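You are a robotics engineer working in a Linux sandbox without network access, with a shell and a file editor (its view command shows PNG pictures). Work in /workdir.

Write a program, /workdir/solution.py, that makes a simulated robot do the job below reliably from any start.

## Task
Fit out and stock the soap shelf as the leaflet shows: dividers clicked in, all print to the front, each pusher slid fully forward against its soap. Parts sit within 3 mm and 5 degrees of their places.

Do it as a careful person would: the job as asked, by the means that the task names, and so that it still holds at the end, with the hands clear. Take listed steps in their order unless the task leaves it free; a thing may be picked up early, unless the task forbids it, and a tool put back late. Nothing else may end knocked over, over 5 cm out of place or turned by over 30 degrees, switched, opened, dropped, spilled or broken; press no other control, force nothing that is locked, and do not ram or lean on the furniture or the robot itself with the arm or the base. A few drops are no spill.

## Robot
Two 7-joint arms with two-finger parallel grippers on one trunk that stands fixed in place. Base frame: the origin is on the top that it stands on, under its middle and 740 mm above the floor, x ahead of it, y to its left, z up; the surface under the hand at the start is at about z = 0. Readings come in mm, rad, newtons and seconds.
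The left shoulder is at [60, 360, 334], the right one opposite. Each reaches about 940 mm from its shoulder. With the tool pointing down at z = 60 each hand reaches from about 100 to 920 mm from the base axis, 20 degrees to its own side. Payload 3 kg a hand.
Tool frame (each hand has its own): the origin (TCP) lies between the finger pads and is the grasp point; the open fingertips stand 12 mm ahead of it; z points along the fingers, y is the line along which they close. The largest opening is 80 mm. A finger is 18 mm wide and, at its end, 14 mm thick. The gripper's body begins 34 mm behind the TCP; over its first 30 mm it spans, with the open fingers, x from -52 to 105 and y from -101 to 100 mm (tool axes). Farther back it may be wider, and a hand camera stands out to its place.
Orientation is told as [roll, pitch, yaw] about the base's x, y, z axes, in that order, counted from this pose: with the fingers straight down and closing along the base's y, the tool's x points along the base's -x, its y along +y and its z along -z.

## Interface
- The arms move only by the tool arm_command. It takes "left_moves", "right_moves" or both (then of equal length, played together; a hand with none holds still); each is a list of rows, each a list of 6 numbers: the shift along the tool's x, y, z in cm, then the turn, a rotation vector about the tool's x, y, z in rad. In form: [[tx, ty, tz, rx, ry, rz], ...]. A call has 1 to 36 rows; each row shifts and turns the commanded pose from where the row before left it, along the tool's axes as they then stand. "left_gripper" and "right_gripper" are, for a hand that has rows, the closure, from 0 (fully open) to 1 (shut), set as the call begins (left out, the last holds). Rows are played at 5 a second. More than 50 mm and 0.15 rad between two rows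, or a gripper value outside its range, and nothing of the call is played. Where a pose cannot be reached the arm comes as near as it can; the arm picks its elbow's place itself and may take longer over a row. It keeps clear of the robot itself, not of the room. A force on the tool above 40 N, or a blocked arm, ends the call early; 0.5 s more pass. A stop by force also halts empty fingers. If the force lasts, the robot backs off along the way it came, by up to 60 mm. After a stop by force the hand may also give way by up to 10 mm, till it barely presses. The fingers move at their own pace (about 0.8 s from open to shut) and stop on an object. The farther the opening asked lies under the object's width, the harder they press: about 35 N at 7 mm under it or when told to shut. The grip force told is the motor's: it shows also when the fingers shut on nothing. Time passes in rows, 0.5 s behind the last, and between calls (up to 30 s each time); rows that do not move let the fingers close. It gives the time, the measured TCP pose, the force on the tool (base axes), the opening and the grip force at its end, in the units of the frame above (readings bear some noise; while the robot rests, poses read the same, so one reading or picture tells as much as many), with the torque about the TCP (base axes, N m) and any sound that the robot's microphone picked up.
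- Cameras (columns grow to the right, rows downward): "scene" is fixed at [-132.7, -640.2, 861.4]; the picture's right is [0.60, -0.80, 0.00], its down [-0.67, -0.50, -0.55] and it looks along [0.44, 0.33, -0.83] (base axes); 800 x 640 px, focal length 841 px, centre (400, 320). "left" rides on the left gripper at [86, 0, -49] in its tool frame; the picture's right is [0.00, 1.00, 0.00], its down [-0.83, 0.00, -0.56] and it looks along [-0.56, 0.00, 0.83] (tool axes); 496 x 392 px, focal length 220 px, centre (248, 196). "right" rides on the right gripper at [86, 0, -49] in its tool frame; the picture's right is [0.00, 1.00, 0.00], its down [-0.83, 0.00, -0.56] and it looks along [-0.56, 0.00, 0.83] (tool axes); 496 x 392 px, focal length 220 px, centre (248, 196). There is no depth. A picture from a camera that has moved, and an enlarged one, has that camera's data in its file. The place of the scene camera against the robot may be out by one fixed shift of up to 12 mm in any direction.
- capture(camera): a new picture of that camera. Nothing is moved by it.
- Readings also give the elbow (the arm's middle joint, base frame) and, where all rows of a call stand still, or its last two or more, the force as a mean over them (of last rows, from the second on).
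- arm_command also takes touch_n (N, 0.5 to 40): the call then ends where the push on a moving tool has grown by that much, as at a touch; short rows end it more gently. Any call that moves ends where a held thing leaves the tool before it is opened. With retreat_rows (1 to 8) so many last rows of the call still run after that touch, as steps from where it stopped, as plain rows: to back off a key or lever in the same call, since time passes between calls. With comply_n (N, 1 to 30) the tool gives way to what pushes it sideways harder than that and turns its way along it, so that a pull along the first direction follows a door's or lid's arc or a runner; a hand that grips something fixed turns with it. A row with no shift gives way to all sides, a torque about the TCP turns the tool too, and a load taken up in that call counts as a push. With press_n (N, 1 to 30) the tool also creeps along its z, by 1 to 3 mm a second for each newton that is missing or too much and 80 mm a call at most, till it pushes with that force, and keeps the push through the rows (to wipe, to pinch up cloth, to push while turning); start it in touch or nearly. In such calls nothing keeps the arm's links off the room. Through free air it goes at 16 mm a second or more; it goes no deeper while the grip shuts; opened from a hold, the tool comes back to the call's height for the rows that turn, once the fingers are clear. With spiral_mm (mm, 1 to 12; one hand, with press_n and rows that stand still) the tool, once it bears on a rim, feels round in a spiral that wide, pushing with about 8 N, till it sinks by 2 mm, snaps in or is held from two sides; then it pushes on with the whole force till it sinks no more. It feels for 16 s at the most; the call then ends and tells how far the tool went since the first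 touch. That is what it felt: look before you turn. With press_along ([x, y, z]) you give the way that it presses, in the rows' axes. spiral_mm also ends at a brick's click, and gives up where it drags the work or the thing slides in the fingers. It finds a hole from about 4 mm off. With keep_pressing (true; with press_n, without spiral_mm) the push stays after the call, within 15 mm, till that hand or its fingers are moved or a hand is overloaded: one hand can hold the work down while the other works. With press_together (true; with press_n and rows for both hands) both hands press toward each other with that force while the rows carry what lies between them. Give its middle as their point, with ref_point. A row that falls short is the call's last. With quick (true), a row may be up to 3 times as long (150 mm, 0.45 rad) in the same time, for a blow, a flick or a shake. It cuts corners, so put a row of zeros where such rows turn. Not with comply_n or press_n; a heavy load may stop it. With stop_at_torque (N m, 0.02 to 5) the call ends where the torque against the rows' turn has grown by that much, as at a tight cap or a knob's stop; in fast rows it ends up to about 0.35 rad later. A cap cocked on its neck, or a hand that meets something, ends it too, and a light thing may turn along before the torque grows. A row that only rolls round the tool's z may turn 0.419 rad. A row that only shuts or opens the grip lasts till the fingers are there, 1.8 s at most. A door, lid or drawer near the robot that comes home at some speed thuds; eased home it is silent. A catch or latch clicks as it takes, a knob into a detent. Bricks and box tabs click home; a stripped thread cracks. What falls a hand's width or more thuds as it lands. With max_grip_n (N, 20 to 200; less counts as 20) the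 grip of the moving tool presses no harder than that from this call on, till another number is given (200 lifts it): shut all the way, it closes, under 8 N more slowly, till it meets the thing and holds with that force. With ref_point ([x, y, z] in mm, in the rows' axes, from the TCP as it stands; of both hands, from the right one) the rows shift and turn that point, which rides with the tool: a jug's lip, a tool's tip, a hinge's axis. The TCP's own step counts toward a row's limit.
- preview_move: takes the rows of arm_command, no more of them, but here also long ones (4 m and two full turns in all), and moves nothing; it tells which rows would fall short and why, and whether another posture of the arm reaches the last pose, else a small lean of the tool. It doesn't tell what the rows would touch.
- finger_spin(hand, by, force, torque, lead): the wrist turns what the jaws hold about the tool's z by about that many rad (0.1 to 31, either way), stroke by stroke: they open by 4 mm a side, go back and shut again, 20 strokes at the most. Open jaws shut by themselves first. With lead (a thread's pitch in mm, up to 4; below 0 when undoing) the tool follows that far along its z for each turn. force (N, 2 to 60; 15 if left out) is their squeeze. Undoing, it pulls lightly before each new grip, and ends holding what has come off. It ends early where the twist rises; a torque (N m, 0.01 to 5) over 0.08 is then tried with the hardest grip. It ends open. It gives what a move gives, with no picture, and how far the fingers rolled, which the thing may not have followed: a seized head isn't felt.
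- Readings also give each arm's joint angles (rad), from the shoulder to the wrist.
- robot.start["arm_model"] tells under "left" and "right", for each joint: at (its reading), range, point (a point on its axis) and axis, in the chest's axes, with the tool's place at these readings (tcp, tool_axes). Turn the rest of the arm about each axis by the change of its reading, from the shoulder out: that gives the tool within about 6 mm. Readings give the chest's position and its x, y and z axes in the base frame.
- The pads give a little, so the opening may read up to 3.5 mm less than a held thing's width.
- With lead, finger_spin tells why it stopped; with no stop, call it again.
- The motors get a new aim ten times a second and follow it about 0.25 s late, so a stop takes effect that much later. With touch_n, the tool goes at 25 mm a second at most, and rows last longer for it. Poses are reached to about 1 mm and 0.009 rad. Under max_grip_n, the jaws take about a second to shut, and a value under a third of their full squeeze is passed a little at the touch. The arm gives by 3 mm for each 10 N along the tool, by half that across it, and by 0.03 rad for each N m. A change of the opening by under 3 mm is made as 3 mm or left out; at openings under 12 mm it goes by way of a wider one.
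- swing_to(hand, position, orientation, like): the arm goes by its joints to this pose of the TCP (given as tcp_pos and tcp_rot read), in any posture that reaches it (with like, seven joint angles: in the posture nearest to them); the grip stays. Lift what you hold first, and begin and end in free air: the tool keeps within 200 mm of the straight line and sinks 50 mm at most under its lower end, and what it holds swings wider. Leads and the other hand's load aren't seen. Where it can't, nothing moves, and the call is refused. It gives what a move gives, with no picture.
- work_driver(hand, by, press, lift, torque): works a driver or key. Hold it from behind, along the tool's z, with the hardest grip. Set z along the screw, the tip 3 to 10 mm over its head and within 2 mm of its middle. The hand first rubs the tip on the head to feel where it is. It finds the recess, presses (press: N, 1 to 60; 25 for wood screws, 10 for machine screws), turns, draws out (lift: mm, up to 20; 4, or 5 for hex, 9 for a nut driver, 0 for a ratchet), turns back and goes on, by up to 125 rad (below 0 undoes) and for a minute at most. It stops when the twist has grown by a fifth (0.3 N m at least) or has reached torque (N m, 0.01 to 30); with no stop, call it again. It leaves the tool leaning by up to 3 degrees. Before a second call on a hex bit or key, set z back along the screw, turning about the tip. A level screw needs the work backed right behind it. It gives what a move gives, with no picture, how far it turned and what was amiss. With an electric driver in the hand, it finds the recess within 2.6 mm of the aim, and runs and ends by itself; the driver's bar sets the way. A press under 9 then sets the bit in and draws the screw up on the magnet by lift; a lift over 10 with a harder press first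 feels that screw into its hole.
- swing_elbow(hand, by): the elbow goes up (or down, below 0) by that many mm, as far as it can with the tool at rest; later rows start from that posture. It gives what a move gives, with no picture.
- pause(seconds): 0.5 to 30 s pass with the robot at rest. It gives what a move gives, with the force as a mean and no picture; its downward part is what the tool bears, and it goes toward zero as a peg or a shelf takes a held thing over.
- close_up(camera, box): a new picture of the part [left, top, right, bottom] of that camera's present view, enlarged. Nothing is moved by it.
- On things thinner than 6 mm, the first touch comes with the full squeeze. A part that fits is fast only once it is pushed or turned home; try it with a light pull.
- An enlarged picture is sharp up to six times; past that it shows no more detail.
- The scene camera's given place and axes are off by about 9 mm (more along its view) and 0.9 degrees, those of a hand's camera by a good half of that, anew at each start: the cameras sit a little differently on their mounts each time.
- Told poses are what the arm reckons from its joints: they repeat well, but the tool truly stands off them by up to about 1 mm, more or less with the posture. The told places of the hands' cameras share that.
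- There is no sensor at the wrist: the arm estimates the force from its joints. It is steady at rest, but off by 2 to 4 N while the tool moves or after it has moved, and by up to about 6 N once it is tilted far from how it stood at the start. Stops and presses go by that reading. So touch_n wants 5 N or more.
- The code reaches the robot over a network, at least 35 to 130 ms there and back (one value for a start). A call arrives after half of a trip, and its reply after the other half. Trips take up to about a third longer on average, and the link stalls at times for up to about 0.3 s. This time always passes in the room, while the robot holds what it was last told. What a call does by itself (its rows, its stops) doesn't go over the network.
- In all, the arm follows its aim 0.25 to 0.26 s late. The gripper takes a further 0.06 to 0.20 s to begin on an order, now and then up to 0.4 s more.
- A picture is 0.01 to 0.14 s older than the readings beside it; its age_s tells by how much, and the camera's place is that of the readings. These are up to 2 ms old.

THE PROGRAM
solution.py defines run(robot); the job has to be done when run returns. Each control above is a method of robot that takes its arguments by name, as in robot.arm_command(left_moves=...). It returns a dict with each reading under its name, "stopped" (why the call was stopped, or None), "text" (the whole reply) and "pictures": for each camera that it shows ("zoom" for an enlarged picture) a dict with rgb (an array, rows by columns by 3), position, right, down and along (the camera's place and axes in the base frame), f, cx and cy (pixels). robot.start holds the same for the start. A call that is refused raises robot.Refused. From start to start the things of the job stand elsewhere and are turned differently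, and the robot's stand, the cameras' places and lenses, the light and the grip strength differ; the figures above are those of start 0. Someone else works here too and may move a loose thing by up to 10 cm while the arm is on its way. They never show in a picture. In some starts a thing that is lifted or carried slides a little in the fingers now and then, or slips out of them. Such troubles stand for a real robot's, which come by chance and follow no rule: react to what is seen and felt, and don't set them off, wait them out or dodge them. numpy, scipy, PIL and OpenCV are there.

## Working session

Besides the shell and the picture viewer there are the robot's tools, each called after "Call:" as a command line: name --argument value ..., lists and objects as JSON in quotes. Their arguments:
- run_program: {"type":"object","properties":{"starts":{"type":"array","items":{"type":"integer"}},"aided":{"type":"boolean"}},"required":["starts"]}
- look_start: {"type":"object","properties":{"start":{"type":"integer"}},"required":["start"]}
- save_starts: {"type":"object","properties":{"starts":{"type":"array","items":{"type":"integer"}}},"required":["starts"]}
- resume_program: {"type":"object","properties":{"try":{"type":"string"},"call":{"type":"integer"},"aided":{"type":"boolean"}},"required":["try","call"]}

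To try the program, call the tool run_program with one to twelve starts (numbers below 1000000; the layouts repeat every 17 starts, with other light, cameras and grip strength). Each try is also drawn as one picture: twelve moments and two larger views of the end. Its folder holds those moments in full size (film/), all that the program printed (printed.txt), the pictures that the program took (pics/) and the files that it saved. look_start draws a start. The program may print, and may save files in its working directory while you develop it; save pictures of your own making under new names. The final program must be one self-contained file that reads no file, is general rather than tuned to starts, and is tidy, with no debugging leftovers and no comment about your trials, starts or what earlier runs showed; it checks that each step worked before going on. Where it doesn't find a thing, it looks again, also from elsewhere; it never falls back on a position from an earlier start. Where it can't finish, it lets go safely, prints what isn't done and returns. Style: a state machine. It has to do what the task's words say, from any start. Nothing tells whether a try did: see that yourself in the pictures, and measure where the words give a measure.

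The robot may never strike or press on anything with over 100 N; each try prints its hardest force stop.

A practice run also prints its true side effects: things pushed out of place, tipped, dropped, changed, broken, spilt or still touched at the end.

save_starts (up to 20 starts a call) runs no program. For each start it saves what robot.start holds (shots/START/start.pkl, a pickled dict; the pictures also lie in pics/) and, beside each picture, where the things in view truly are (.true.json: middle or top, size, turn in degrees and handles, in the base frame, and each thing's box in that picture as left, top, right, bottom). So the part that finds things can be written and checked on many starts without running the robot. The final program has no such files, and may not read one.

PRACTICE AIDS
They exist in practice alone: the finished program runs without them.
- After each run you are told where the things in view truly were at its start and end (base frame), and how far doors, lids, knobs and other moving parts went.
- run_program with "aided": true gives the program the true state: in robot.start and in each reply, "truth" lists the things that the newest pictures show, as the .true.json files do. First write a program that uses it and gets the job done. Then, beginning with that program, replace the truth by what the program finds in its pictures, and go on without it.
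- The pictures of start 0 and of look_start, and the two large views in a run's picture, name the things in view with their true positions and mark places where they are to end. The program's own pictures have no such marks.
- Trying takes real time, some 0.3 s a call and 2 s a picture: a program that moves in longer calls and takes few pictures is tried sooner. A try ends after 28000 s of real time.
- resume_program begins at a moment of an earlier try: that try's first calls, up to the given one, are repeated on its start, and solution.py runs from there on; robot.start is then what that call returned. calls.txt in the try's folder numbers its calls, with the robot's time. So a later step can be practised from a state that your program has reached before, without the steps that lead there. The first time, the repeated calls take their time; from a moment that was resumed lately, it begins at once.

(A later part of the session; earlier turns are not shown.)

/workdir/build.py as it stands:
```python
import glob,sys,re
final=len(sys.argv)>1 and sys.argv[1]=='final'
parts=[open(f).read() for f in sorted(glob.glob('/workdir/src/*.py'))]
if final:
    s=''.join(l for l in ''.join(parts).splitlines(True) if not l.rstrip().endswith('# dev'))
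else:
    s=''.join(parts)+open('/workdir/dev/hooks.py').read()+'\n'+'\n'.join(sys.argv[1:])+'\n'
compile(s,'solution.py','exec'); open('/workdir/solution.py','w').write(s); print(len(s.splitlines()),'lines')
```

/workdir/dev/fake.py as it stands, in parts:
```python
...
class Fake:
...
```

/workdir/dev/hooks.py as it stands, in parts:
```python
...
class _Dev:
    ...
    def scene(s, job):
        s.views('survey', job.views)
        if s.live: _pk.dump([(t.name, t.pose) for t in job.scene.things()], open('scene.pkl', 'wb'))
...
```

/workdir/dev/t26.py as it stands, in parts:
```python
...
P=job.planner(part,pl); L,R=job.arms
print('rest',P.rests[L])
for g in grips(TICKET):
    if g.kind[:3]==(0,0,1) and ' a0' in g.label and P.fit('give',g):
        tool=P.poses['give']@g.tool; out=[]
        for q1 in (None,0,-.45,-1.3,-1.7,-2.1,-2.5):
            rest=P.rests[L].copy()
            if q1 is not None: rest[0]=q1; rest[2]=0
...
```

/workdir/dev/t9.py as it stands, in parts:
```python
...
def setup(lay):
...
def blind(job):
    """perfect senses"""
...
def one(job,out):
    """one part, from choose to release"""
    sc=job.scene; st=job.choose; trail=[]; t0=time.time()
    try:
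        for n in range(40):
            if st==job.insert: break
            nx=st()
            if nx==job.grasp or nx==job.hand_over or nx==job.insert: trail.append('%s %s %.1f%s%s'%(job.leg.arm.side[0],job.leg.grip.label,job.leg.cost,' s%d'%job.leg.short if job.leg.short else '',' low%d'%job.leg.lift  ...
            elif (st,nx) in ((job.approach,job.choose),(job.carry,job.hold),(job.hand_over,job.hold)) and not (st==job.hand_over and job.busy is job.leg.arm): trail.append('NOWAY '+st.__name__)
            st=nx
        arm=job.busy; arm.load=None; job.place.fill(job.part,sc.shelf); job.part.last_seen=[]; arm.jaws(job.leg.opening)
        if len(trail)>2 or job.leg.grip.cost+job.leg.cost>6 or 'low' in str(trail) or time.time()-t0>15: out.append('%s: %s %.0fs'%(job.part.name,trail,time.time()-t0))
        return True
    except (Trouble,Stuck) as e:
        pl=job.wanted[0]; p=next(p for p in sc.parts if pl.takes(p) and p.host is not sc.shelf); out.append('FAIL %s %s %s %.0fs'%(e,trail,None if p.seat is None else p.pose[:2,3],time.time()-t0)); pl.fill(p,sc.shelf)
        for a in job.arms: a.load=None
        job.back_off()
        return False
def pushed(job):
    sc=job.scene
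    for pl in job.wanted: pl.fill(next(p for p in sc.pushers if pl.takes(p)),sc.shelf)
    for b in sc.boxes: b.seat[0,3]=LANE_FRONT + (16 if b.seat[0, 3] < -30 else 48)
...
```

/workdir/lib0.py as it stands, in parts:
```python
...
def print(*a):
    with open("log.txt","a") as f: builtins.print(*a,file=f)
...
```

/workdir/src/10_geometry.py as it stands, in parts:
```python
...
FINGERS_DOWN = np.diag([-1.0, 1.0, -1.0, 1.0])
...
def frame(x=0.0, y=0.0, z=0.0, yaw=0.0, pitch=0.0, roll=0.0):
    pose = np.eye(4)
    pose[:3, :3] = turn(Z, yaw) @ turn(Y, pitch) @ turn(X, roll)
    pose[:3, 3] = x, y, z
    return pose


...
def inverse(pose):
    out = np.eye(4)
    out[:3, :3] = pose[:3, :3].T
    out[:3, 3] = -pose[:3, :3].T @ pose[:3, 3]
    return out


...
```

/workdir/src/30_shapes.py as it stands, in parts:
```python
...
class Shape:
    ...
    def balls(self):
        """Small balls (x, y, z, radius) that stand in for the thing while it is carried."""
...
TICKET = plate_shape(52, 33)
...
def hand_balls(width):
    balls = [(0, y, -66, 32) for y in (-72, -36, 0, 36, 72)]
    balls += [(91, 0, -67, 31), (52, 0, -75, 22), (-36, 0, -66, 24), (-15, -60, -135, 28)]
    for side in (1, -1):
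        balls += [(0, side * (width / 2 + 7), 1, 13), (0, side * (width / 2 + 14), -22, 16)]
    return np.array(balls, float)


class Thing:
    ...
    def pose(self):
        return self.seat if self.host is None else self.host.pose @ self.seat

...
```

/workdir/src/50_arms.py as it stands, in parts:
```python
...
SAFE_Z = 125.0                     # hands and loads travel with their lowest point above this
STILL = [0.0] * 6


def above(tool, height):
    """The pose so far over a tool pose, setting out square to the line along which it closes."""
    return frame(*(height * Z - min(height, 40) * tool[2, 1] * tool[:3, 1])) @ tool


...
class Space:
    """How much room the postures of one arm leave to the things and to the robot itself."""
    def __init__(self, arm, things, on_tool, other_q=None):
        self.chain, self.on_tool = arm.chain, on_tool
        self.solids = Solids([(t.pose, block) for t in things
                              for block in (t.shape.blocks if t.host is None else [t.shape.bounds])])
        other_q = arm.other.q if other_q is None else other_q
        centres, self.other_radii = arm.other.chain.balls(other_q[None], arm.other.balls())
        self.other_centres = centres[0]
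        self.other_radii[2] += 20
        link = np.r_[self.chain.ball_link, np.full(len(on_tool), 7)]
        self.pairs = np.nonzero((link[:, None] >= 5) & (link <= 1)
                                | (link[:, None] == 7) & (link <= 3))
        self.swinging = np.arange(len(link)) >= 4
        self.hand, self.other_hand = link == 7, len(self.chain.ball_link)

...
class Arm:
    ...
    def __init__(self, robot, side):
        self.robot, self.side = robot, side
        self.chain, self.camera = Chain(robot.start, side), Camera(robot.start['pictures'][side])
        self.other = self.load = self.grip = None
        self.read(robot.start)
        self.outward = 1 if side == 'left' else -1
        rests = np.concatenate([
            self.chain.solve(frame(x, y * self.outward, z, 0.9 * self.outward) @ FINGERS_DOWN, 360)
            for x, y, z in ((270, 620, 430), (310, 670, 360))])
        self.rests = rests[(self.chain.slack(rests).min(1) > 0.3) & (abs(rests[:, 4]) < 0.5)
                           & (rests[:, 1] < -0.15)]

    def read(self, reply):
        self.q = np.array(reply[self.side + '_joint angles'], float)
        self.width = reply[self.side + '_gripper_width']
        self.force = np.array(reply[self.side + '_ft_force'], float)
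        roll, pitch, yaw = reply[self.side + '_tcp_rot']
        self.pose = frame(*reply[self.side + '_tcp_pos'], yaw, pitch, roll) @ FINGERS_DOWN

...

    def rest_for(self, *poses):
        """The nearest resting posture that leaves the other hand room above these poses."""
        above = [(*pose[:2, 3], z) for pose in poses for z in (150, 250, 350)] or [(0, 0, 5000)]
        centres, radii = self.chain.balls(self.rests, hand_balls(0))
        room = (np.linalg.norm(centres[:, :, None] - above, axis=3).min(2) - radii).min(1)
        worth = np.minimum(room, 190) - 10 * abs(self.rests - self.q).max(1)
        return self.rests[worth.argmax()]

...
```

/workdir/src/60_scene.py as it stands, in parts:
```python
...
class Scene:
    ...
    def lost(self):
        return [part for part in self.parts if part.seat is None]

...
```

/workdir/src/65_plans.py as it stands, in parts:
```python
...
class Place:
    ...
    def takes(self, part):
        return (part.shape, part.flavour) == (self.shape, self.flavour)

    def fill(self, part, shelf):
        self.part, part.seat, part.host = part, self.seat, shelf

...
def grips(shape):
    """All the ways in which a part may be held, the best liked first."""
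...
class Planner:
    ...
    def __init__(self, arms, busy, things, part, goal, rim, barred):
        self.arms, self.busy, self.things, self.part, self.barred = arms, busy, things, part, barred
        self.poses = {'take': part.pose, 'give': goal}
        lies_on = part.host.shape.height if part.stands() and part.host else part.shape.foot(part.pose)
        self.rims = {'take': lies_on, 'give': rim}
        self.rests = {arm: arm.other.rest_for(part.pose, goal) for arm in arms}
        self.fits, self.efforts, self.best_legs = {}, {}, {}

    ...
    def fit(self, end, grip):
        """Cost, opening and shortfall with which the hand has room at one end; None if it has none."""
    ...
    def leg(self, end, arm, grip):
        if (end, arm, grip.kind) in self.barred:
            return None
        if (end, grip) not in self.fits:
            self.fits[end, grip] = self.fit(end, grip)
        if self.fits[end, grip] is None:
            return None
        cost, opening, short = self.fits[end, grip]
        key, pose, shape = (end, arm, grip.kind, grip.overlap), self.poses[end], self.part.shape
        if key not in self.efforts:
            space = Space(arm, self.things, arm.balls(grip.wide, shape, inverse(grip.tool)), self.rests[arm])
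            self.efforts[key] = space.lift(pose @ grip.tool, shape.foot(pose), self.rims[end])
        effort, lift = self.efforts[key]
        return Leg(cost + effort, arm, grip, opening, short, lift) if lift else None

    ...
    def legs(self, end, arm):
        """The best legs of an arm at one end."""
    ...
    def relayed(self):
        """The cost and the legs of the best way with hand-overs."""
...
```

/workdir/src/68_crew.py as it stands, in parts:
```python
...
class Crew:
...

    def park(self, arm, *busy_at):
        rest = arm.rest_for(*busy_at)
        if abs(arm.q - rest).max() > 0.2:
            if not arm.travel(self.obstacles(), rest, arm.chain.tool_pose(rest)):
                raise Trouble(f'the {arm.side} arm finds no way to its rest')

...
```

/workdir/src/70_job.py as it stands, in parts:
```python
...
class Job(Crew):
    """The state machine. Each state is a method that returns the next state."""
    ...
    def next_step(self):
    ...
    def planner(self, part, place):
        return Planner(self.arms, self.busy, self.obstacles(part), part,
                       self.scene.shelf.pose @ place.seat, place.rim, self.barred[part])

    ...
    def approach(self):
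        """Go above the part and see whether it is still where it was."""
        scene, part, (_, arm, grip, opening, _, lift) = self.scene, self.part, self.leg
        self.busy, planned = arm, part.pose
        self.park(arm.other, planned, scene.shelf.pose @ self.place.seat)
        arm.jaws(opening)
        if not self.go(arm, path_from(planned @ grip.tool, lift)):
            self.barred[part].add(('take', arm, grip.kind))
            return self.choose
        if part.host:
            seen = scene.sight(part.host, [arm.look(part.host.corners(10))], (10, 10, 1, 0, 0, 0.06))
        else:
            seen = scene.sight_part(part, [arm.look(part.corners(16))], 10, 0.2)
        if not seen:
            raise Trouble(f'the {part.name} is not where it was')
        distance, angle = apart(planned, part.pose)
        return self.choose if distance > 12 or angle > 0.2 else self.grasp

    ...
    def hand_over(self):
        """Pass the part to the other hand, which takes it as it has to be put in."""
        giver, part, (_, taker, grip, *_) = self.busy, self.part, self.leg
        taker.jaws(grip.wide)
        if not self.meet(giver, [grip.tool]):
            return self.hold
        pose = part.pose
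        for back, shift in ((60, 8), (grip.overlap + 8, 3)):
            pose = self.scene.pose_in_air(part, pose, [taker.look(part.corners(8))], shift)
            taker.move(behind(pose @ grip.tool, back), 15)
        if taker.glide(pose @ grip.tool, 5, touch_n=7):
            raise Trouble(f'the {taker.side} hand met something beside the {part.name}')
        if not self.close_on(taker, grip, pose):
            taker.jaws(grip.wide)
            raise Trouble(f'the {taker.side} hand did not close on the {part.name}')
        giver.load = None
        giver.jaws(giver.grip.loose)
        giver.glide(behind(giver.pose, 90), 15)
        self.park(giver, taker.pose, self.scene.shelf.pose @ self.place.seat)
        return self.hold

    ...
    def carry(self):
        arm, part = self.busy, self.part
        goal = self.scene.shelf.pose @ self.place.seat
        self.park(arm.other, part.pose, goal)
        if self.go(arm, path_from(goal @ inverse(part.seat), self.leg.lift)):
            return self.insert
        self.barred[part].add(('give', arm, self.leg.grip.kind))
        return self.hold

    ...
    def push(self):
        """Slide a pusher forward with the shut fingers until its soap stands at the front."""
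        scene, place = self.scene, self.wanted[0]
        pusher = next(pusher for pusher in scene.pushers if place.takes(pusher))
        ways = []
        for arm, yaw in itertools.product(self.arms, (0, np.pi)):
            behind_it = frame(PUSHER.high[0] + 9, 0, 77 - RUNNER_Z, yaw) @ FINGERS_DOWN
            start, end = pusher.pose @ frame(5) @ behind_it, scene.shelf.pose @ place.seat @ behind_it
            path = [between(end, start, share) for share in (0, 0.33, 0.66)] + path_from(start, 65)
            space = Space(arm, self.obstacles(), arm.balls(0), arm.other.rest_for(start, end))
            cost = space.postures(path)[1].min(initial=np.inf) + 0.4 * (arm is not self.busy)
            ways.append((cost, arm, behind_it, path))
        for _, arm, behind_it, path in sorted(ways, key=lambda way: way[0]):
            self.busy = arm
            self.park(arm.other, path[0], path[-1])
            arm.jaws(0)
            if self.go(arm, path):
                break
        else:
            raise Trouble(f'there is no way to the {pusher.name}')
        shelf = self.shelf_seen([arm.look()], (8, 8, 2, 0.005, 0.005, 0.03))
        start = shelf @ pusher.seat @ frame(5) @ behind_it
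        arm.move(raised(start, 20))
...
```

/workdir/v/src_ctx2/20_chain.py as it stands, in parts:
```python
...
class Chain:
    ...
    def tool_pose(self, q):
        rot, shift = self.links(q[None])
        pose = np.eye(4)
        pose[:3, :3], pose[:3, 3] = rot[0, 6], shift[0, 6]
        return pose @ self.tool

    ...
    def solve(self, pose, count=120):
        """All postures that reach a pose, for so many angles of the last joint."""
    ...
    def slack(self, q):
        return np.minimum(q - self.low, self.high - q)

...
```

```bash
cd /workdir/dev; cat > t28.py <<'EOF'
from t9 import *
job=Job(Fake(4)); a=job.arms[1]
for x,y,z in ((270, 620, 430), (310, 670, 360),(300,720,330)):
    q=a.chain.solve(frame(x, y * a.outward, z, 0.9 * a.outward) @ FINGERS_DOWN, 40)
    q=q[(a.chain.slack(q).min(1)>.25)&(q[:,1]<-.15)]
    c,r=a.chain.balls(q,hand_balls(0))
    for k in np.argsort(q[:,0]): print((x,y,z),q[k],'elbow',c[k,6].round(),'xmin %.0f ymin %.0f'%((c[k,:,0]-r).min(),(c[k,:,1]-r).min()))
EOF
python3 t28.py
```

```text
(270, 620, 430) [-2.29 -1.32  0.78  2.39  0.79  1.86 -0.86] elbow [ 330. -196.  433.] xmin -53 ymin -697
(270, 620, 430) [-2.09 -1.14  0.74  2.41  0.67  1.71 -0.71] elbow [ 280. -165.  486.] xmin -61 ymin -697
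(270, 620, 430) [-1.88 -1.    0.67  2.43  0.54  1.59 -0.57] elbow [ 225. -152.  532.] xmin -67 ymin -697
(270, 620, 430) [-1.66 -0.88  0.54  2.45  0.41  1.49 -0.42] elbow [ 168. -153.  569.] xmin -70 ymin -697
(270, 620, 430) [-1.41 -0.79  0.38  2.46  0.27  1.43 -0.27] elbow [ 111. -165.  597.] xmin -69 ymin -697
(270, 620, 430) [-1.15 -0.74  0.19  2.47  0.13  1.4  -0.12] elbow [  57. -186.  616.] xmin -96 ymin -697
(270, 620, 430) [-0.87 -0.72 -0.02  2.47 -0.01  1.39  0.02] elbow [   6. -215.  627.] xmin -140 ymin -697
(270, 620, 430) [-0.59 -0.74 -0.23  2.47 -0.16  1.4   0.17] elbow [ -41. -250.  630.] xmin -178 ymin -697
(270, 620, 430) [-0.33 -0.8  -0.42  2.46 -0.3   1.44  0.32] elbow [ -85. -293.  624.] xmin -209 ymin -697
(270, 620, 430) [-0.09 -0.89 -0.57  2.45 -0.43  1.51  0.46] elbow [-124. -342.  609.] xmin -231 ymin -697
(270, 620, 430) [ 0.13 -1.02 -0.68  2.43 -0.57  1.61  0.61] elbow [-155. -398.  584.] xmin -241 ymin -697
(270, 620, 430) [ 0.34 -1.17 -0.75  2.41 -0.69  1.73  0.76] elbow [-174. -460.  547.] xmin -237 ymin -697
(270, 620, 430) [ 0.54 -1.35 -0.78  2.38 -0.81  1.9   0.9 ] elbow [-177. -524.  498.] xmin -239 ymin -697
(310, 670, 360) [-2.4  -1.35  1.01  2.38  1.    1.77 -0.86] elbow [ 354. -224.  402.] xmin -47 ymin -747
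(310, 670, 360) [-2.21 -1.08  1.    2.41  0.83  1.54 -0.71] elbow [ 306. -195.  483.] xmin -56 ymin -747
(310, 670, 360) [-2.02 -0.87  0.92  2.43  0.66  1.38 -0.57] elbow [ 252. -190.  544.] xmin -63 ymin -747
(310, 670, 360) [-1.81 -0.7   0.78  2.46  0.5   1.26 -0.42] elbow [ 198. -199.  589.] xmin -68 ymin -747
(310, 670, 360) [-1.54 -0.58  0.57  2.47  0.33  1.19 -0.27] elbow [ 147. -218.  620.] xmin -70 ymin -747
(310, 670, 360) [-1.22 -0.5   0.3   2.48  0.16  1.15 -0.12] elbow [  99. -242.  641.] xmin -66 ymin -747
(310, 670, 360) [-0.86 -0.48 -0.03  2.48 -0.02  1.14  0.02] elbow [  53. -272.  653.] xmin -94 ymin -747
(310, 670, 360) [-0.5  -0.51 -0.35  2.48 -0.19  1.16  0.17] elbow [   8. -306.  657.] xmin -132 ymin -747
(310, 670, 360) [-0.19 -0.6  -0.62  2.47 -0.36  1.2   0.32] elbow [ -35. -345.  651.] xmin -166 ymin -747
(310, 670, 360) [ 0.06 -0.73 -0.81  2.45 -0.53  1.28  0.46] elbow [ -77. -391.  634.] xmin -193 ymin -747
(310, 670, 360) [ 0.27 -0.9  -0.94  2.43 -0.7   1.4   0.61] elbow [-114. -444.  603.] xmin -212 ymin -747
(310, 670, 360) [ 0.46 -1.12 -1.    2.4  -0.86  1.58  0.76] elbow [-143. -505.  553.] xmin -214 ymin -747
(310, 670, 360) [ 0.65 -1.4  -1.    2.37 -1.03  1.82  0.9 ] elbow [-151. -572.  476.] xmin -213 ymin -747
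(300, 720, 330) [-2.46 -1.16  1.13  2.35  0.98  1.57 -0.86] elbow [ 351. -249.  446.] xmin -44 ymin -797
(300, 720, 330) [-2.29 -0.89  1.1   2.38  0.79  1.35 -0.71] elbow [ 300. -236.  525.] xmin -52 ymin -797
(300, 720, 330) [-2.12 -0.68  1.    2.41  0.6   1.21 -0.57] elbow [ 248. -241.  579.] xmin -60 ymin -797
(300, 720, 330) [-1.89 -0.52  0.83  2.42  0.42  1.12 -0.42] elbow [ 197. -255.  616.] xmin -67 ymin -797
(300, 720, 330) [-1.57 -0.4   0.55  2.44  0.23  1.07 -0.27] elbow [ 149. -275.  641.] xmin -70 ymin -797
(300, 720, 330) [-1.13 -0.35  0.13  2.44  0.05  1.04 -0.12] elbow [ 103. -298.  657.] xmin -63 ymin -797
(300, 720, 330) [-0.64 -0.36 -0.32  2.44 -0.13  1.05  0.02] elbow [  58. -326.  664.] xmin -93 ymin -797
(300, 720, 330) [-0.25 -0.44 -0.68  2.43 -0.31  1.08  0.17] elbow [  12. -357.  662.] xmin -131 ymin -797
(300, 720, 330) [ 0.03 -0.58 -0.91  2.42 -0.49  1.15  0.32] elbow [ -34. -394.  650.] xmin -167 ymin -797
(300, 720, 330) [ 0.23 -0.76 -1.05  2.4  -0.68  1.26  0.46] elbow [ -79. -438.  624.] xmin -196 ymin -797
(300, 720, 330) [ 0.4  -0.99 -1.12  2.37 -0.87  1.43  0.61] elbow [-122. -491.  578.] xmin -215 ymin -797
(300, 720, 330) [ 0.57 -1.31 -1.12  2.34 -1.07  1.69  0.76] elbow [-151. -555.  499.] xmin -213 ymin -797
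```

```bash
cd /workdir && cat > dev/ed.py <<'EOF'
def sub(f,a,b,n=1):
    f=f if f.startswith('/') else '/workdir/'+f
    s=open(f).read(); assert s.count(a)>=1,(f,a); open(f,'w').write(s.replace(a,b) if n==0 else s.replace(a,b,n))
EOF
cd dev && python3 - <<'EOF'
from ed import sub
sub('src/50_arms.py','''        rests = np.concatenate([
            self.chain.solve(frame(x, y * self.outward, z, 0.9 * self.outward) @ FINGERS_DOWN, 360)
            for x, y, z in ((270, 620, 430), (310, 670, 360))])
        self.rests = rests[(self.chain.slack(rests).min(1) > 0.3) & (abs(rests[:, 4]) < 0.5)
                           & (rests[:, 1] < -0.15)]
''','')
sub('src/50_arms.py','''        above = [(*pose[:2, 3], z) for pose in poses for z in (150, 250, 350)] or [(0, 0, 5000)]
        centres, radii = self.chain.balls(self.rests, hand_balls(0))
        room = (np.linalg.norm(centres[:, :, None] - above, axis=3).min(2) - radii).min(1)
        worth = np.minimum(room, 190) - 10 * abs(self.rests - self.q).max(1)
        return self.rests[worth.argmax()]''','''        busy = [(*pose[:2, 3], z) for pose in poses for z in (150, 250, 350, 450)] or [(0, 0, 5000)]
        centres, radii = self.chain.balls(RESTS, hand_balls(0))
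        radii[2] += SHOULDER_MARGIN
        room = (np.linalg.norm(centres[:, :, None] - busy, axis=3).min(2) - radii).min(1)
        return RESTS[(np.minimum(room, 170) - 5 * abs(RESTS - self.q).max(1)).argmax()]''')
sub('src/50_arms.py','self.other_radii[2] += 20','self.other_radii[2] += SHOULDER_MARGIN')
sub('src/50_arms.py','''STILL = [0.0] * 6
''','''SHOULDER_MARGIN = 20.0             # the robot keeps this much more distance from the other shoulder
STILL = [0.0] * 6
RESTS = np.array([[-1.40, -0.60, 0.45, 2.46, 0.30, 1.25, -0.3],     # hand out to the side, with
                  [-0.87, -0.65, 0.00, 2.47, 0.00, 1.30, 0.0],      # the shoulder turned in
                  [-0.30, -0.65, -0.52, 2.47, -0.32, 1.28, 0.3],    # different ways
                  [0.20, -0.80, -0.98, 2.42, -0.66, 1.32, 0.5],
                  [0.50, -0.90, -1.25, 2.38, -0.85, 1.25, 0.7],
                  [0.75, -0.90, -1.50, 2.35, -0.90, 1.05, 0.8]])
''')
sub('dev/t9.py','''        for a in job.arms: a.load=None
''','''        for a in job.arms: a.load=None
        if os.environ.get('TB'): import traceback; traceback.print_exc(); pickle.dump([a.q for a in job.arms],open('/tmp/q.pkl','wb')); print([a.q for a in job.arms],[a.pose[:3,3] for a in job.arms]); sys.exit()
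        for b in sc.lost(): b.seat=b.last_seen[-1]; b.last_seen=[]
''')
EOF
python3 - <<'EOF'
from t9 import *
job=Job(Fake(4))
for a in job.arms:
    for q in RESTS:
        T=a.chain.tool_pose(q); print(a.side,T[:3,3].round(),T[:3,2],a.chain.slack(q).min().round(2))
EOF
(TB=1 timeout 570 python3 t9.py 4  > /tmp/a.txt 2>&1 & TB=1 timeout 570 python3 t9.py 9 > /tmp/b.txt 2>&1; wait; tail -n 12 /tmp/a.txt /tmp/b.txt)
```

```text
left [313. 652. 382.] [ 0.03 -0.02 -1.  ] 0.58
left [291. 635. 416.] [ 0.01  0.02 -1.  ] 0.57
left [288. 661. 382.] [-0.01 -0.01 -1.  ] 0.57
left [298. 698. 343.] [-0.01 -0.01 -1.  ] 0.62
left [344. 715. 290.] [ 0.04 -0.02 -1.  ] 0.66
left [406. 705. 227.] [ 0.13 -0.09 -0.99] 0.69
right [ 313. -652.  382.] [ 0.03  0.02 -1.  ] 0.58
right [ 292. -635.  416.] [ 0.01 -0.02 -1.  ] 0.57
right [ 289. -661.  382.] [-0.01  0.01 -1.  ] 0.57
right [ 298. -698.  342.] [-0.01  0.01 -1.  ] 0.62
right [ 344. -714.  290.] [ 0.04  0.02 -1.  ] 0.66
right [ 406. -704.  227.] [ 0.13  0.09 -0.99] 0.69
==> /tmp/a.txt <==
Traceback (most recent call last):
  File "/workdir/dev/t9.py", line 36, in one
    nx=st()
  File "/workdir/src/70_job.py", line 155, in choose
    raise Stuck(f'no grip serves for the {self.wanted[0].name}')
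off.Stuck: no grip serves for the ocean ticket
[array([ 0.2 , -0.8 , -0.98,  2.42, -0.66,  1.32,  0.5 ]), array([ 1.32, -0.06,  0.01,  2.69,  2.78, -0.49, -1.5 ])] [array([297.77, 698.13, 342.51]), array([ 181.82, -133.99,  156.82])]

==> /tmp/b.txt <==
9 61s hops 136 
    lemon soap: ['l Z/X o17 l12 a0 6.1 low50', 'l Z/X o17 l12 a0 0.9'] 3s
    ocean ticket: ['l Z/y o9 l-26 a0 0.7', 'r z/Y o13 l0 a0 0.0', 'l Z/Y o13 l-10 a0 2.0', 'l Z/Y o13 l-10 a0 2.0'] 11s
    lemon ticket: ['l Z/y o5 l10 a0 0.1', 'l Z/y o5 l10 a0 5.1 s6'] 6s
```

```bash
cd /workdir/dev && python3 - <<'EOF'
from t9 import *
job=Job(Fake(4)); a=job.arms[1]
for q1 in(.2,.5,.75):
  for x,y in((330,680),(400,680),(450,660),(480,700)):
    q=a.chain.solve(frame(x,-y,370,-.6)@FINGERS_DOWN,1500); q=q[q[:,1]<0]; k=abs(q[:,0]-q1).argmin(); c,r=a.chain.balls(q[k:k+1],hand_balls(0)); print(x,y,q[k],c[0,6].round())
EOF
sed -i 's/^pl=next.*/&\nfor q in RESTS: pass/' t26.py; python3 - <<'EOF'
import re
s=open('/workdir/dev/t26.py').read()
s=s[:s.index("print('rest'")]+'''print('rest',P.rests[L])
for end in('take','give'):
  for arm in job.arms:
    l=P.legs(end,arm); print(end,arm.side,len(l),[(round(float(c),1),l.grip.label,round(l.lift)) for c,l in l[:6]])
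print(P.relayed())
'''
open('/workdir/dev/t26.py','w').write(s)
EOF
python3 t26.py 4 ocean
```

```text
330 680 [ 0.2  -0.72 -0.89  2.37 -0.56  1.32  0.21] [ -69. -416.  634.]
400 680 [ 0.2  -0.43 -0.85  2.25 -0.34  1.2   0.12] [  22. -394.  661.]
450 660 [ 0.2  -0.28 -0.79  2.18 -0.22  1.17  0.11] [  69. -378.  665.]
480 700 [ 0.2  -0.07 -0.86  2.03 -0.06  1.16 -0.03] [ 136. -372.  656.]
330 680 [ 0.5  -1.04 -1.02  2.33 -0.83  1.55  0.43] [-120. -506.  571.]
400 680 [ 0.5  -0.64 -1.06  2.23 -0.57  1.3   0.3 ] [ -22. -457.  640.]
450 660 [ 0.5  -0.41 -1.04  2.17 -0.38  1.21  0.24] [  41. -419.  660.]
480 700 [ 0.5  -0.12 -1.14  2.03 -0.12  1.17  0.01] [ 125. -384.  658.]
330 680 [ 0.75 -1.41 -1.01  2.29 -1.06  1.87  0.63] [-130. -593.  473.]
400 680 [ 0.75 -0.98 -1.14  2.19 -0.86  1.53  0.52] [ -63. -545.  580.]
450 660 [ 0.75 -0.66 -1.18  2.15 -0.62  1.33  0.43] [   4. -488.  635.]
480 700 [ 0.75 -0.25 -1.34  2.02 -0.26  1.19  0.11] [ 100. -415.  658.]
rest [ 0.2  -0.8  -0.98  2.42 -0.66  1.32  0.5 ]
take left 0 []
take right 40 [(4.4, 'Z/Y o13 l-10 a0', 121), (4.4, 'Z/y o13 l10 a0', 121), (4.7, 'Z/y o9 l10 a0', 121), (4.8, 'Z/Y o9 l-10 a0', 121), (5.2, 'Z/Y o9 l26 a0', 121), (5.7, 'Z/X o9 l26 a0', 121)]
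give left 0 []
give right 0 []
(inf, [])
```

```bash
cd /workdir/dev && python3 - <<'EOF'
from ed import sub
sub('src/50_arms.py','''                  [0.20, -0.80, -0.98, 2.42, -0.66, 1.32, 0.5],
                  [0.50, -0.90, -1.25, 2.38, -0.85, 1.25, 0.7],
                  [0.75, -0.90, -1.50, 2.35, -0.90, 1.05, 0.8]])''','''                  [0.20, -0.72, -0.89, 2.37, -0.56, 1.32, 0.3],
                  [0.50, -0.64, -1.06, 2.23, -0.57, 1.30, 0.3],
                  [0.75, -0.80, -1.16, 2.17, -0.73, 1.42, 0.4]])''')
sub('src/50_arms.py','''    def rest_for(self, *poses):
        """The nearest resting posture that leaves the other hand room above these poses."""
        busy = [(*pose[:2, 3], z) for pose in poses for z in (150, 250, 350, 450)] or [(0, 0, 5000)]
''','''    def rest_for(self, pose):
        """The nearest resting posture that leaves the other hand room above a pose."""
        busy = [(*pose[:2, 3], z) for z in (150, 250, 350, 450)]
''')
sub('src/65_plans.py','''        self.rests = {arm: arm.other.rest_for(part.pose, goal) for arm in arms}
''','')
sub('src/65_plans.py','''            space = Space(arm, self.things, arm.balls(grip.wide, shape, inverse(grip.tool)), self.rests[arm])
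''','''            space = Space(arm, self.things, arm.balls(grip.wide, shape, inverse(grip.tool)),
                          arm.other.rest_for(pose))
''')
sub('src/68_crew.py','''    def park(self, arm, *busy_at):
        rest = arm.rest_for(*busy_at)''','''    def park(self, arm, busy_at=frame(400)):
        rest = arm.rest_for(busy_at)''')
sub('src/70_job.py','self.park(arm.other, planned, scene.shelf.pose @ self.place.seat)','self.park(arm.other, planned)')
sub('src/70_job.py','self.park(giver, taker.pose, self.scene.shelf.pose @ self.place.seat)','self.park(giver, taker.pose)')
sub('src/70_job.py','self.park(arm.other, part.pose, goal)','self.park(arm.other, goal)')
sub('src/70_job.py','arm.other.rest_for(start, end)','arm.other.rest_for(end)')
sub('src/70_job.py','self.park(arm.other, path[0], path[-1])','self.park(arm.other, path[0])')
EOF
sed -i "s/print('rest',P.rests\[L\])/print('rest',R.rest_for(P.poses['give']))/" t26.py; python3 t26.py 4 ocean | cut -c1-400;  (timeout 570 python3 t9.py 4 10 11 12 13  > /tmp/a.txt 2>&1 &  timeout 570 python3 t9.py 6 14 15 16 9 > /tmp/b.txt 2>&1; wait; cat /tmp/a.txt /tmp/b.txt)
```

```text
rest [ 0.75 -0.8  -1.16  2.17 -0.73  1.42  0.4 ]
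take left 0 []
take right 40 [(4.4, 'Z/Y o13 l-10 a0', 121), (4.4, 'Z/y o13 l10 a0', 121), (4.7, 'Z/y o9 l10 a0', 121), (4.8, 'Z/Y o9 l-10 a0', 121), (5.2, 'Z/Y o9 l26 a0', 121), (5.7, 'Z/X o9 l26 a0', 121)]
give left 1 [(8.3, 'Z/Y o5 l0 a0', 61)]
give right 0 []
(inf, [])
4 91s hops 127 
    FAIL no grip serves for the ocean ticket [] [ 153. -560.] 18s
    lemon ticket: ['r Z/Y o5 l-10 a0 3.0', 'r Z/Y o5 l-10 a0 9.9 s6 low61'] 6s
10 34s hops 157 
    rose soap: ['r Z/y o24 l-36 a0 0.1', 'l Y/X o24 l0 a0 0.0', 'r Z/x o17 l0 a0 0.8', 'r Z/x o17 l0 a0 0.8'] 5s
    ocean ticket: ['l Z/y o9 l-17 a0 0.1', 'r z/Y o13 l0 a0 0.0', 'l Z/Y o13 l-10 a0 0.1', 'l Z/Y o13 l-10 a0 0.1'] 9s
11 35s hops 127 
    rose soap: ['r Z/x o17 l-12 a0 4.2 low50', 'r Z/x o17 l-12 a0 0.1'] 3s
12 41s hops 118 
    lemon ticket: ['r Z/Y o5 l0 a0 2.4', 'r Z/Y o5 l0 a0 5.4 s6'] 6s
13 40s hops 115 
    rose soap: ['r Z/y o24 l-36 a0 0.8', 'l Y/X o24 l0 a0 0.0', 'r Z/x o17 l0 a0 0.8', 'r Z/x o17 l0 a0 0.8'] 5s
6 108s hops 169 
    ocean soap: ['l Z/y o17 l0 a0 1.7', 'r Y/X o24 l0 a0 0.0', 'l Z/X o17 l0 a0 0.8', 'l Z/X o17 l0 a0 0.8'] 6s
    rose ticket: ['r Z/Y o13 l-10 a0 4.2 low62', 'r Z/Y o13 l-10 a0 3.0'] 12s
    FAIL no grip has served for the ocean ticket [] [ 141. -613.] 18s
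    lemon ticket: ['r Z/Y o5 l-5 a0 3.2', 'NOWAY carry', 'l z/Y o13 l0 a0 0.0', 'r Z/Y o5 l-10 a0 9.9 s6 low61', 'r Z/Y o5 l-10 a0 9.9 s6 low61'] 12s
14 44s hops 116 
    lemon soap: ['r Z/y o24 l-12 a0 0.2', 'l Y/X o24 l0 a0 0.0', 'r Z/x o17 l0 a0 0.8', 'r Z/x o17 l0 a0 0.8'] 4s
15 19s hops 105 
    front stop: ['NOWAY approach', 'r Z/X o21 l0 a-11 0.0', 'r Z/X o21 l0 a-11 0.6'] 1s
    rose soap: ['l Z/X o17 l-12 a0 4.2 low50', 'l Z/X o17 l-12 a0 0.8'] 3s
16 38s hops 121 
    lemon ticket: ['l Z/Y o5 l0 a0 0.0', 'l Z/Y o5 l0 a0 5.4 s6'] 7s
9 62s hops 136 
    lemon soap: ['l Z/X o17 l12 a0 6.1 low50', 'l Z/X o17 l12 a0 0.9'] 3s
    ocean ticket: ['l Z/y o9 l-26 a0 0.7', 'r z/Y o13 l0 a0 0.0', 'l Z/Y o13 l-10 a0 2.0', 'l Z/Y o13 l-10 a0 2.0'] 11s
    lemon ticket: ['l Z/y o5 l10 a0 0.1', 'l Z/y o5 l10 a0 5.1 s6'] 6s
```

```bash
cd /workdir/dev && cat > t29.py <<'EOF'
from t9 import *
lay=4; fl='ocean'
job=setup(lay); blind(job); sc=job.scene
for step in job.steps[:4]:
    for pl in step: pl.fill(next(p for p in sc.parts if pl.takes(p) and p.host is not sc.shelf),sc.shelf)
job.next_step(); pushed(job); job.next_step()
pl=next(p for p in itertools.chain(*job.steps) if p.name==fl+' ticket'); part=next(p for p in sc.parts if pl.takes(p))
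P=job.planner(part,pl); L,R=job.arms
for g in grips(TICKET):
    if g.kind[:3]==(0,0,1) and ' a0' in g.label and P.fit('give',g):
        tool=P.poses['give']@g.tool; sp=Space(R,P.things,R.balls(g.wide,TICKET,inverse(g.tool)),L.rest_for(tool)); out=[]
        for h in (0,10,20,30,45,60):
            q=R.chain.solve(above(tool,h),720)
            if len(q):
                s=R.chain.slack(q); r=sp.room(q,hand=False); k=np.minimum(s.min(1),r/100).argmax(); out.append('%d: %.2f(j%d) %.0f'%(h,s[k].min(),s[k].argmin()+1,r[k]))
                if h==10: qq=q[k]
        if out: print(g.label,P.fit('give',g)[2],out,qq)
EOF
python3 t29.py
```

```text
Z/Y o13 l-10 a0 3 ['0: 0.03(j4) 3', '10: 0.00(j4) -17', '20: 0.00(j5) -41', '30: 0.00(j4) -38'] [ 1.87  0.07 -1.27  3.04 -2.73  0.07 -2.96]
Z/y o13 l10 a0 4 ['0: 0.03(j4) 3', '10: 0.00(j4) -17', '20: 0.00(j5) -41', '30: 0.00(j4) -38'] [ 1.87  0.08 -1.27  3.04 -2.73  0.07  0.19]
Z/Y o9 l-5 a0 6 ['0: 0.06(j4) 16', '10: 0.05(j4) 16', '20: 0.00(j5) -21', '30: 0.04(j4) 4', '45: 0.04(j4) 20', '60: 0.03(j4) 20'] [-1.81 -0.08  2.36  2.98 -2.81 -0.03 -2.92]
Z/y o9 l5 a0 6 ['0: 0.06(j4) 16', '10: 0.05(j4) 16', '20: 0.00(j5) -21', '30: 0.03(j4) 4', '45: 0.04(j4) 20', '60: 0.03(j4) 20'] [-1.81 -0.08  2.36  2.98 -2.81 -0.03  0.22]
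Z/Y o9 l-10 a0 0 ['0: 0.02(j4) 3', '10: 0.00(j5) -30', '20: 0.00(j4) -41', '30: 0.00(j4) -32'] [-1.05 -0.11  1.74  3.02 -2.86  0.03 -2.72]
Z/y o9 l10 a0 0 ['0: 0.02(j4) 3', '10: 0.00(j5) -30', '20: 0.00(j4) -41', '30: 0.00(j4) -32'] [-1.05 -0.11  1.74  3.02 -2.86  0.03  0.42]
Z/Y o5 l0 a0 6 ['0: 0.10(j4) 31', '10: 0.10(j4) 31', '20: 0.09(j4) 19', '30: 0.00(j5) -15', '45: 0.00(j5) -0', '60: 0.07(j4) 9'] [-2.23 -0.1   2.69  2.94 -2.76 -0.12 -3.06]
Z/Y o5 l-5 a0 2 ['0: 0.06(j4) 16', '10: 0.01(j5) 1', '20: 0.00(j4) -22', '30: 0.04(j4) 20', '45: 0.04(j4) 20', '60: 0.03(j4) 20'] [ 1.58  0.07 -0.99  2.98 -2.85 -0.05 -2.84]
Z/y o5 l5 a0 2 ['0: 0.06(j4) 6', '10: 0.01(j5) 1', '20: 0.00(j4) -22', '30: 0.04(j4) 20', '45: 0.03(j4) 20', '60: 0.03(j4) 20'] [-1.57 -0.07  2.15  2.98 -2.86 -0.05  0.3 ]
Z/Y o5 l-10 a0 0 ['0: 0.00(j4) -6', '10: 0.00(j5) -39', '20: 0.00(j4) -39', '30: 0.00(j4) -24'] [-0.85 -0.11  1.54  3.02 -2.86  0.01 -2.72]
Z/y o5 l10 a0 0 ['0: 0.00(j4) -7', '10: 0.00(j5) -39', '20: 0.00(j4) -39', '30: 0.00(j4) -24'] [-0.85 -0.11  1.54  3.02 -2.86  0.01  0.42]
```

```bash
cd /workdir && python3 build.py
```

```text
2450 lines
```

Call:
run_program --starts '[9,13,1,2]' --aided true

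```text
start 9: the program ran to its end; ended at 2663 s after 1774 calls; force stops 0; side effects: none; picture: runs/024_start9/film.png
truly, at the start (base frame, mm): front stop middle [280.0, -240.0, 27.0], turned -80.0 degrees; rose soap ticket middle [202.0, -254.0, 21.0], turned -80.0 degrees; rose soap box middle [308.0, 506.0, 44.0], turned 52.0 degrees; rose soap box middle [421.0, 637.0, 44.0], turned 46.0 degrees; front stop middle [320.0, -234.0, 27.0], turned -80.0 degrees; lemon soap ticket middle [241.0, -247.0, 21.0], turned -80.0 degrees; lemon soap box middle [234.0, 353.0, 44.0], turned 85.0 degrees; lemon soap box middle [353.0, 316.0, 44.0], turned -43.0 degrees; front stop middle [359.0, -227.0, 27.0], turned -80.0 degrees; ocean soap ticket middle [162.0, -260.0, 21.0], turned -80.0 degrees; ocean soap box middle [601.0, 336.0, 44.0], turned -172.0 degrees; ocean soap box middle [306.0, 419.0, 44.0], turned -126.0 degrees; offer sign middle [449.0, 394.0, 82.0], turned -82.0 degrees; divider middle [352.0, -17.0, 30.0], turned -96.0 degrees; divider middle [348.0, -53.0, 30.0], turned -96.0 degrees; divider middle [345.0, -89.0, 30.0], turned -96.0 degrees
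truly, at the end (base frame, mm): front stop middle [274.0, 150.0, 35.0], turned -90.0 degrees; rose soap ticket middle [313.0, 360.0, 1.0], turned -91.0 degrees; rose soap box middle [326.0, 217.0, 60.0], turned -90.0 degrees; rose soap box middle [294.0, 217.0, 60.0], turned -90.0 degrees; front stop middle [272.0, 84.0, 35.0], turned -90.0 degrees; lemon soap ticket middle [241.0, -247.0, 21.0], turned -80.0 degrees; lemon soap box middle [326.0, 150.0, 60.0], turned -90.0 degrees; lemon soap box middle [294.0, 150.0, 60.0], turned -90.0 degrees; front stop middle [272.0, 216.0, 35.0], turned -90.0 degrees; ocean soap ticket middle [162.0, -261.0, 21.0], turned -80.0 degrees; ocean soap box middle [326.0, 83.0, 60.0], turned -90.0 degrees; ocean soap box middle [294.0, 86.0, 60.0], turned -90.0 degrees; offer sign middle [449.0, 394.0, 82.0], turned -82.0 degrees; divider middle [350.0, 51.0, 38.0], turned -90.0 degrees; divider middle [350.0, 117.0, 38.0], turned -90.0 degrees; divider middle [350.0, 183.0, 38.0], turned -90.0 degrees
the shelf is not where it was; trying again
the shelf is not where it was; trying again
the shelf is not where it was; trying again
the shelf is not where it was; trying again
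the shelf is not where it was; trying again
the shelf is not where it was; trying again
the shelf is not where it was; trying again
the shelf is not where it was; trying again
the shelf is not where it was; trying again
the shelf is not where it was; trying again
the shelf is not where it was; trying again
the shelf is not where it was; trying again
the shelf is not where it was; trying again
the shelf is not where it was; trying again
the shelf is not where it was; trying again
the shelf is not where it was; trying again
the shelf is not where it was; trying again
the shelf is not where it was; trying again
the shelf is not where it was; trying again
the shelf is not where it was; trying again
the shelf is not where it was; trying again
the shelf is not where it was; trying again
the shelf is not where it was; trying again
the shelf is not where it was; trying again
the shelf is not where it was; trying again
the shelf is not where it was; trying again
the shelf is not where it was; trying again
the shelf is not where it was; trying again
the shelf is not where it was; trying again
the shelf is not where it was; trying again
Not done: rose ticket, ocean ticket, lemon ticket, sign

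start 13: the program ran to its end; ended at 2429 s after 1656 calls; force stops 0; side effects: none; picture: runs/024_start13/film.png
truly, at the start (base frame, mm): front stop middle [364.0, -342.0, 27.0], turned -81.0 degrees; rose soap ticket middle [285.0, -355.0, 21.0], turned -81.0 degrees; rose soap box middle [56.0, 208.0, 44.0], turned -166.0 degrees; rose soap box middle [269.0, 407.0, 44.0], turned -32.0 degrees; front stop middle [404.0, -335.0, 27.0], turned -81.0 degrees; lemon soap ticket middle [325.0, -348.0, 21.0], turned -81.0 degrees; lemon soap box middle [388.0, 246.0, 44.0], turned -172.0 degrees; lemon soap box middle [241.0, 312.0, 44.0], turned 116.0 degrees; front stop middle [443.0, -328.0, 27.0], turned -81.0 degrees; ocean soap ticket middle [246.0, -361.0, 21.0], turned -81.0 degrees; ocean soap box middle [164.0, 219.0, 44.0], turned 73.0 degrees; ocean soap box middle [431.0, 468.0, 44.0], turned -39.0 degrees; offer sign middle [583.0, 295.0, 82.0], turned -74.0 degrees; divider middle [307.0, -119.0, 30.0], turned -75.0 degrees; divider middle [316.0, -154.0, 30.0], turned -75.0 degrees; divider middle [326.0, -189.0, 30.0], turned -75.0 degrees
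truly, at the end (base frame, mm): front stop middle [272.0, 117.0, 35.0], turned -89.0 degrees; rose soap ticket middle [285.0, -355.0, 21.0], turned -81.0 degrees; rose soap box middle [326.0, 114.0, 60.0], turned -90.0 degrees; rose soap box middle [294.0, 118.0, 60.0], turned -90.0 degrees; front stop middle [271.0, 50.0, 35.0], turned -90.0 degrees; lemon soap ticket middle [325.0, -348.0, 21.0], turned -81.0 degrees; lemon soap box middle [325.0, 48.0, 60.0], turned -90.0 degrees; lemon soap box middle [293.0, 53.0, 60.0], turned -90.0 degrees; front stop middle [272.0, -16.0, 35.0], turned -90.0 degrees; ocean soap ticket middle [394.0, 278.0, 1.0], turned -94.0 degrees; ocean soap box middle [325.0, -15.0, 60.0], turned -90.0 degrees; ocean soap box middle [293.0, -15.0, 60.0], turned -90.0 degrees; offer sign middle [583.0, 295.0, 82.0], turned -74.0 degrees; divider middle [349.0, -49.0, 38.0], turned -90.0 degrees; divider middle [349.0, 17.0, 38.0], turned -90.0 degrees; divider middle [350.0, 83.0, 38.0], turned -90.0 degrees
the shelf is not where it was; trying again
the shelf is not where it was; trying again
the shelf is not where it was; trying again
the shelf is not where it was; trying again
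the shelf is not where it was; trying again
the shelf is not where it was; trying again
the shelf is not where it was; trying again
the shelf is not where it was; trying again
the shelf is not where it was; trying again
the shelf is not where it was; trying again
the shelf is not where it was; trying again
the shelf is not where it was; trying again
the shelf is not where it was; trying again
the shelf is not where it was; trying again
the shelf is not where it was; trying again
the shelf is not where it was; trying again
the shelf is not where it was; trying again
the shelf is not where it was; trying again
the shelf is not where it was; trying again
the shelf is not where it was; trying again
the shelf is not where it was; trying again
the shelf is not where it was; trying again
the shelf is not where it was; trying again
the shelf is not where it was; trying again
the shelf is not where it was; trying again
the shelf is not where it was; trying again
the shelf is not where it was; trying again
the shelf is not where it was; trying again
the shelf is not where it was; trying again
the shelf is not where it was; trying again
Not done: rose ticket, ocean ticket, lemon ticket, sign

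start 1: the program ran to its end; ended at 1285 s after 927 calls; force stops 0; side effects: none; picture: runs/024_start1/film.png
truly, at the start (base frame, mm): front stop middle [367.0, -438.0, 27.0], turned -81.0 degrees; rose soap ticket middle [288.0, -450.0, 21.0], turned -81.0 degrees; rose soap box middle [304.0, 142.0, 44.0], turned 93.0 degrees; rose soap box middle [162.0, 192.0, 44.0], turned 69.0 degrees; front stop middle [407.0, -432.0, 27.0], turned -81.0 degrees; lemon soap ticket middle [328.0, -444.0, 21.0], turned -81.0 degrees; lemon soap box middle [272.0, 298.0, 44.0], turned -121.0 degrees; lemon soap box middle [476.0, 396.0, 44.0], turned 169.0 degrees; front stop middle [446.0, -425.0, 27.0], turned -81.0 degrees; ocean soap ticket middle [249.0, -457.0, 21.0], turned -81.0 degrees; ocean soap box middle [495.0, 54.0, 44.0], turned -32.0 degrees; ocean soap box middle [234.0, 194.0, 44.0], turned -80.0 degrees; offer sign middle [423.0, 216.0, 82.0], turned -73.0 degrees; divider middle [316.0, -221.0, 30.0], turned -89.0 degrees; divider middle [317.0, -257.0, 30.0], turned -89.0 degrees; divider middle [317.0, -293.0, 30.0], turned -89.0 degrees
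truly, at the end (base frame, mm): front stop middle [272.0, 17.0, 35.0], turned -90.0 degrees; rose soap ticket middle [233.0, 16.0, 29.0], turned -90.0 degrees; rose soap box middle [326.0, 17.0, 60.0], turned -90.0 degrees; rose soap box middle [294.0, 16.0, 60.0], turned -90.0 degrees; front stop middle [272.0, -49.0, 35.0], turned -90.0 degrees; lemon soap ticket middle [233.0, -49.0, 29.0], turned -90.0 degrees; lemon soap box middle [326.0, -52.0, 60.0], turned -90.0 degrees; lemon soap box middle [294.0, -48.0, 60.0], turned -90.0 degrees; front stop middle [271.0, -115.0, 35.0], turned -90.0 degrees; ocean soap ticket middle [234.0, -116.0, 29.0], turned -90.0 degrees; ocean soap box middle [325.0, -114.0, 60.0], turned -90.0 degrees; ocean soap box middle [293.0, -116.0, 60.0], turned -90.0 degrees; offer sign middle [431.0, -50.0, 90.0], turned -90.0 degrees; divider middle [349.0, -149.0, 38.0], turned -90.0 degrees; divider middle [350.0, -83.0, 38.0], turned -90.0 degrees; divider middle [350.0, -17.0, 38.0], turned -90.0 degrees
the shelf is not where it was; trying again
the lemon ticket did not go in; trying again
The shelf is fitted out and stocked.

start 2: the program ran to its end; ended at 1558 s after 1114 calls; force stops 0; side effects: none; picture: runs/024_start2/film.png
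truly, at the start (base frame, mm): front stop middle [344.0, -533.0, 27.0], turned -83.0 degrees; rose soap ticket middle [265.0, -542.0, 21.0], turned -83.0 degrees; rose soap box middle [92.0, 58.0, 44.0], turned 6.0 degrees; front stop middle [384.0, -528.0, 27.0], turned -83.0 degrees; lemon soap ticket middle [304.0, -538.0, 21.0], turned -83.0 degrees; lemon soap box middle [551.0, 92.0, 44.0], turned -23.0 degrees; lemon soap box middle [159.0, 181.0, 44.0], turned -73.0 degrees; front stop middle [423.0, -523.0, 27.0], turned -83.0 degrees; ocean soap ticket middle [225.0, -547.0, 21.0], turned -83.0 degrees; ocean soap box middle [102.0, -69.0, 44.0], turned 146.0 degrees; offer sign middle [435.0, 105.0, 82.0], turned -101.0 degrees; divider middle [310.0, -310.0, 30.0], turned -94.0 degrees; divider middle [308.0, -345.0, 30.0], turned -94.0 degrees; divider middle [305.0, -381.0, 30.0], turned -94.0 degrees; divider middle [302.0, -417.0, 30.0], turned -94.0 degrees; ticket holder middle [324.0, -535.0, 8.0], turned -83.0 degrees
truly, at the end (base frame, mm): rose soap box middle [294.0, -86.0, 60.0], turned -90.0 degrees; rose soap box middle [326.0, -85.0, 60.0], turned -90.0 degrees; lemon soap box middle [294.0, -150.0, 60.0], turned -90.0 degrees; lemon soap box middle [326.0, -150.0, 60.0], turned -90.0 degrees; front stop middle [274.0, -215.0, 35.0], turned -90.0 degrees; ocean soap ticket middle [233.0, -215.0, 29.0], turned -90.0 degrees; ocean soap box middle [294.0, -215.0, 60.0], turned -90.0 degrees; ocean soap box middle [326.0, -213.0, 60.0], turned -90.0 degrees; offer sign middle [431.0, -150.0, 90.0], turned -90.0 degrees; divider middle [350.0, -249.0, 38.0], turned -90.0 degrees; divider middle [350.0, -117.0, 38.0], turned -90.0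 degrees; divider middle [350.0, -51.0, 38.0], turned -90.0 degrees; divider middle [350.0, -183.0, 38.0], turned -90.0 degrees; ticket holder middle [324.0, -535.0, 8.0], turned -83.0 degrees
truly, parts that move: right pusher slides from 0 (shut) to 118 (open) mm: 0 at the start, 0 to 0 on the way, 0 at the end; middle pusher slides from 0 (shut) to 118 (open) mm: 0 at the start, 0 to 0 on the way, 0 at the end
the divider has slipped out of the left hand; trying again
the left hand did not get where it should; trying again
the lemon ticket did not go in; trying again
the sign is not where it was; trying again
The shelf is fitted out and stocked.
```

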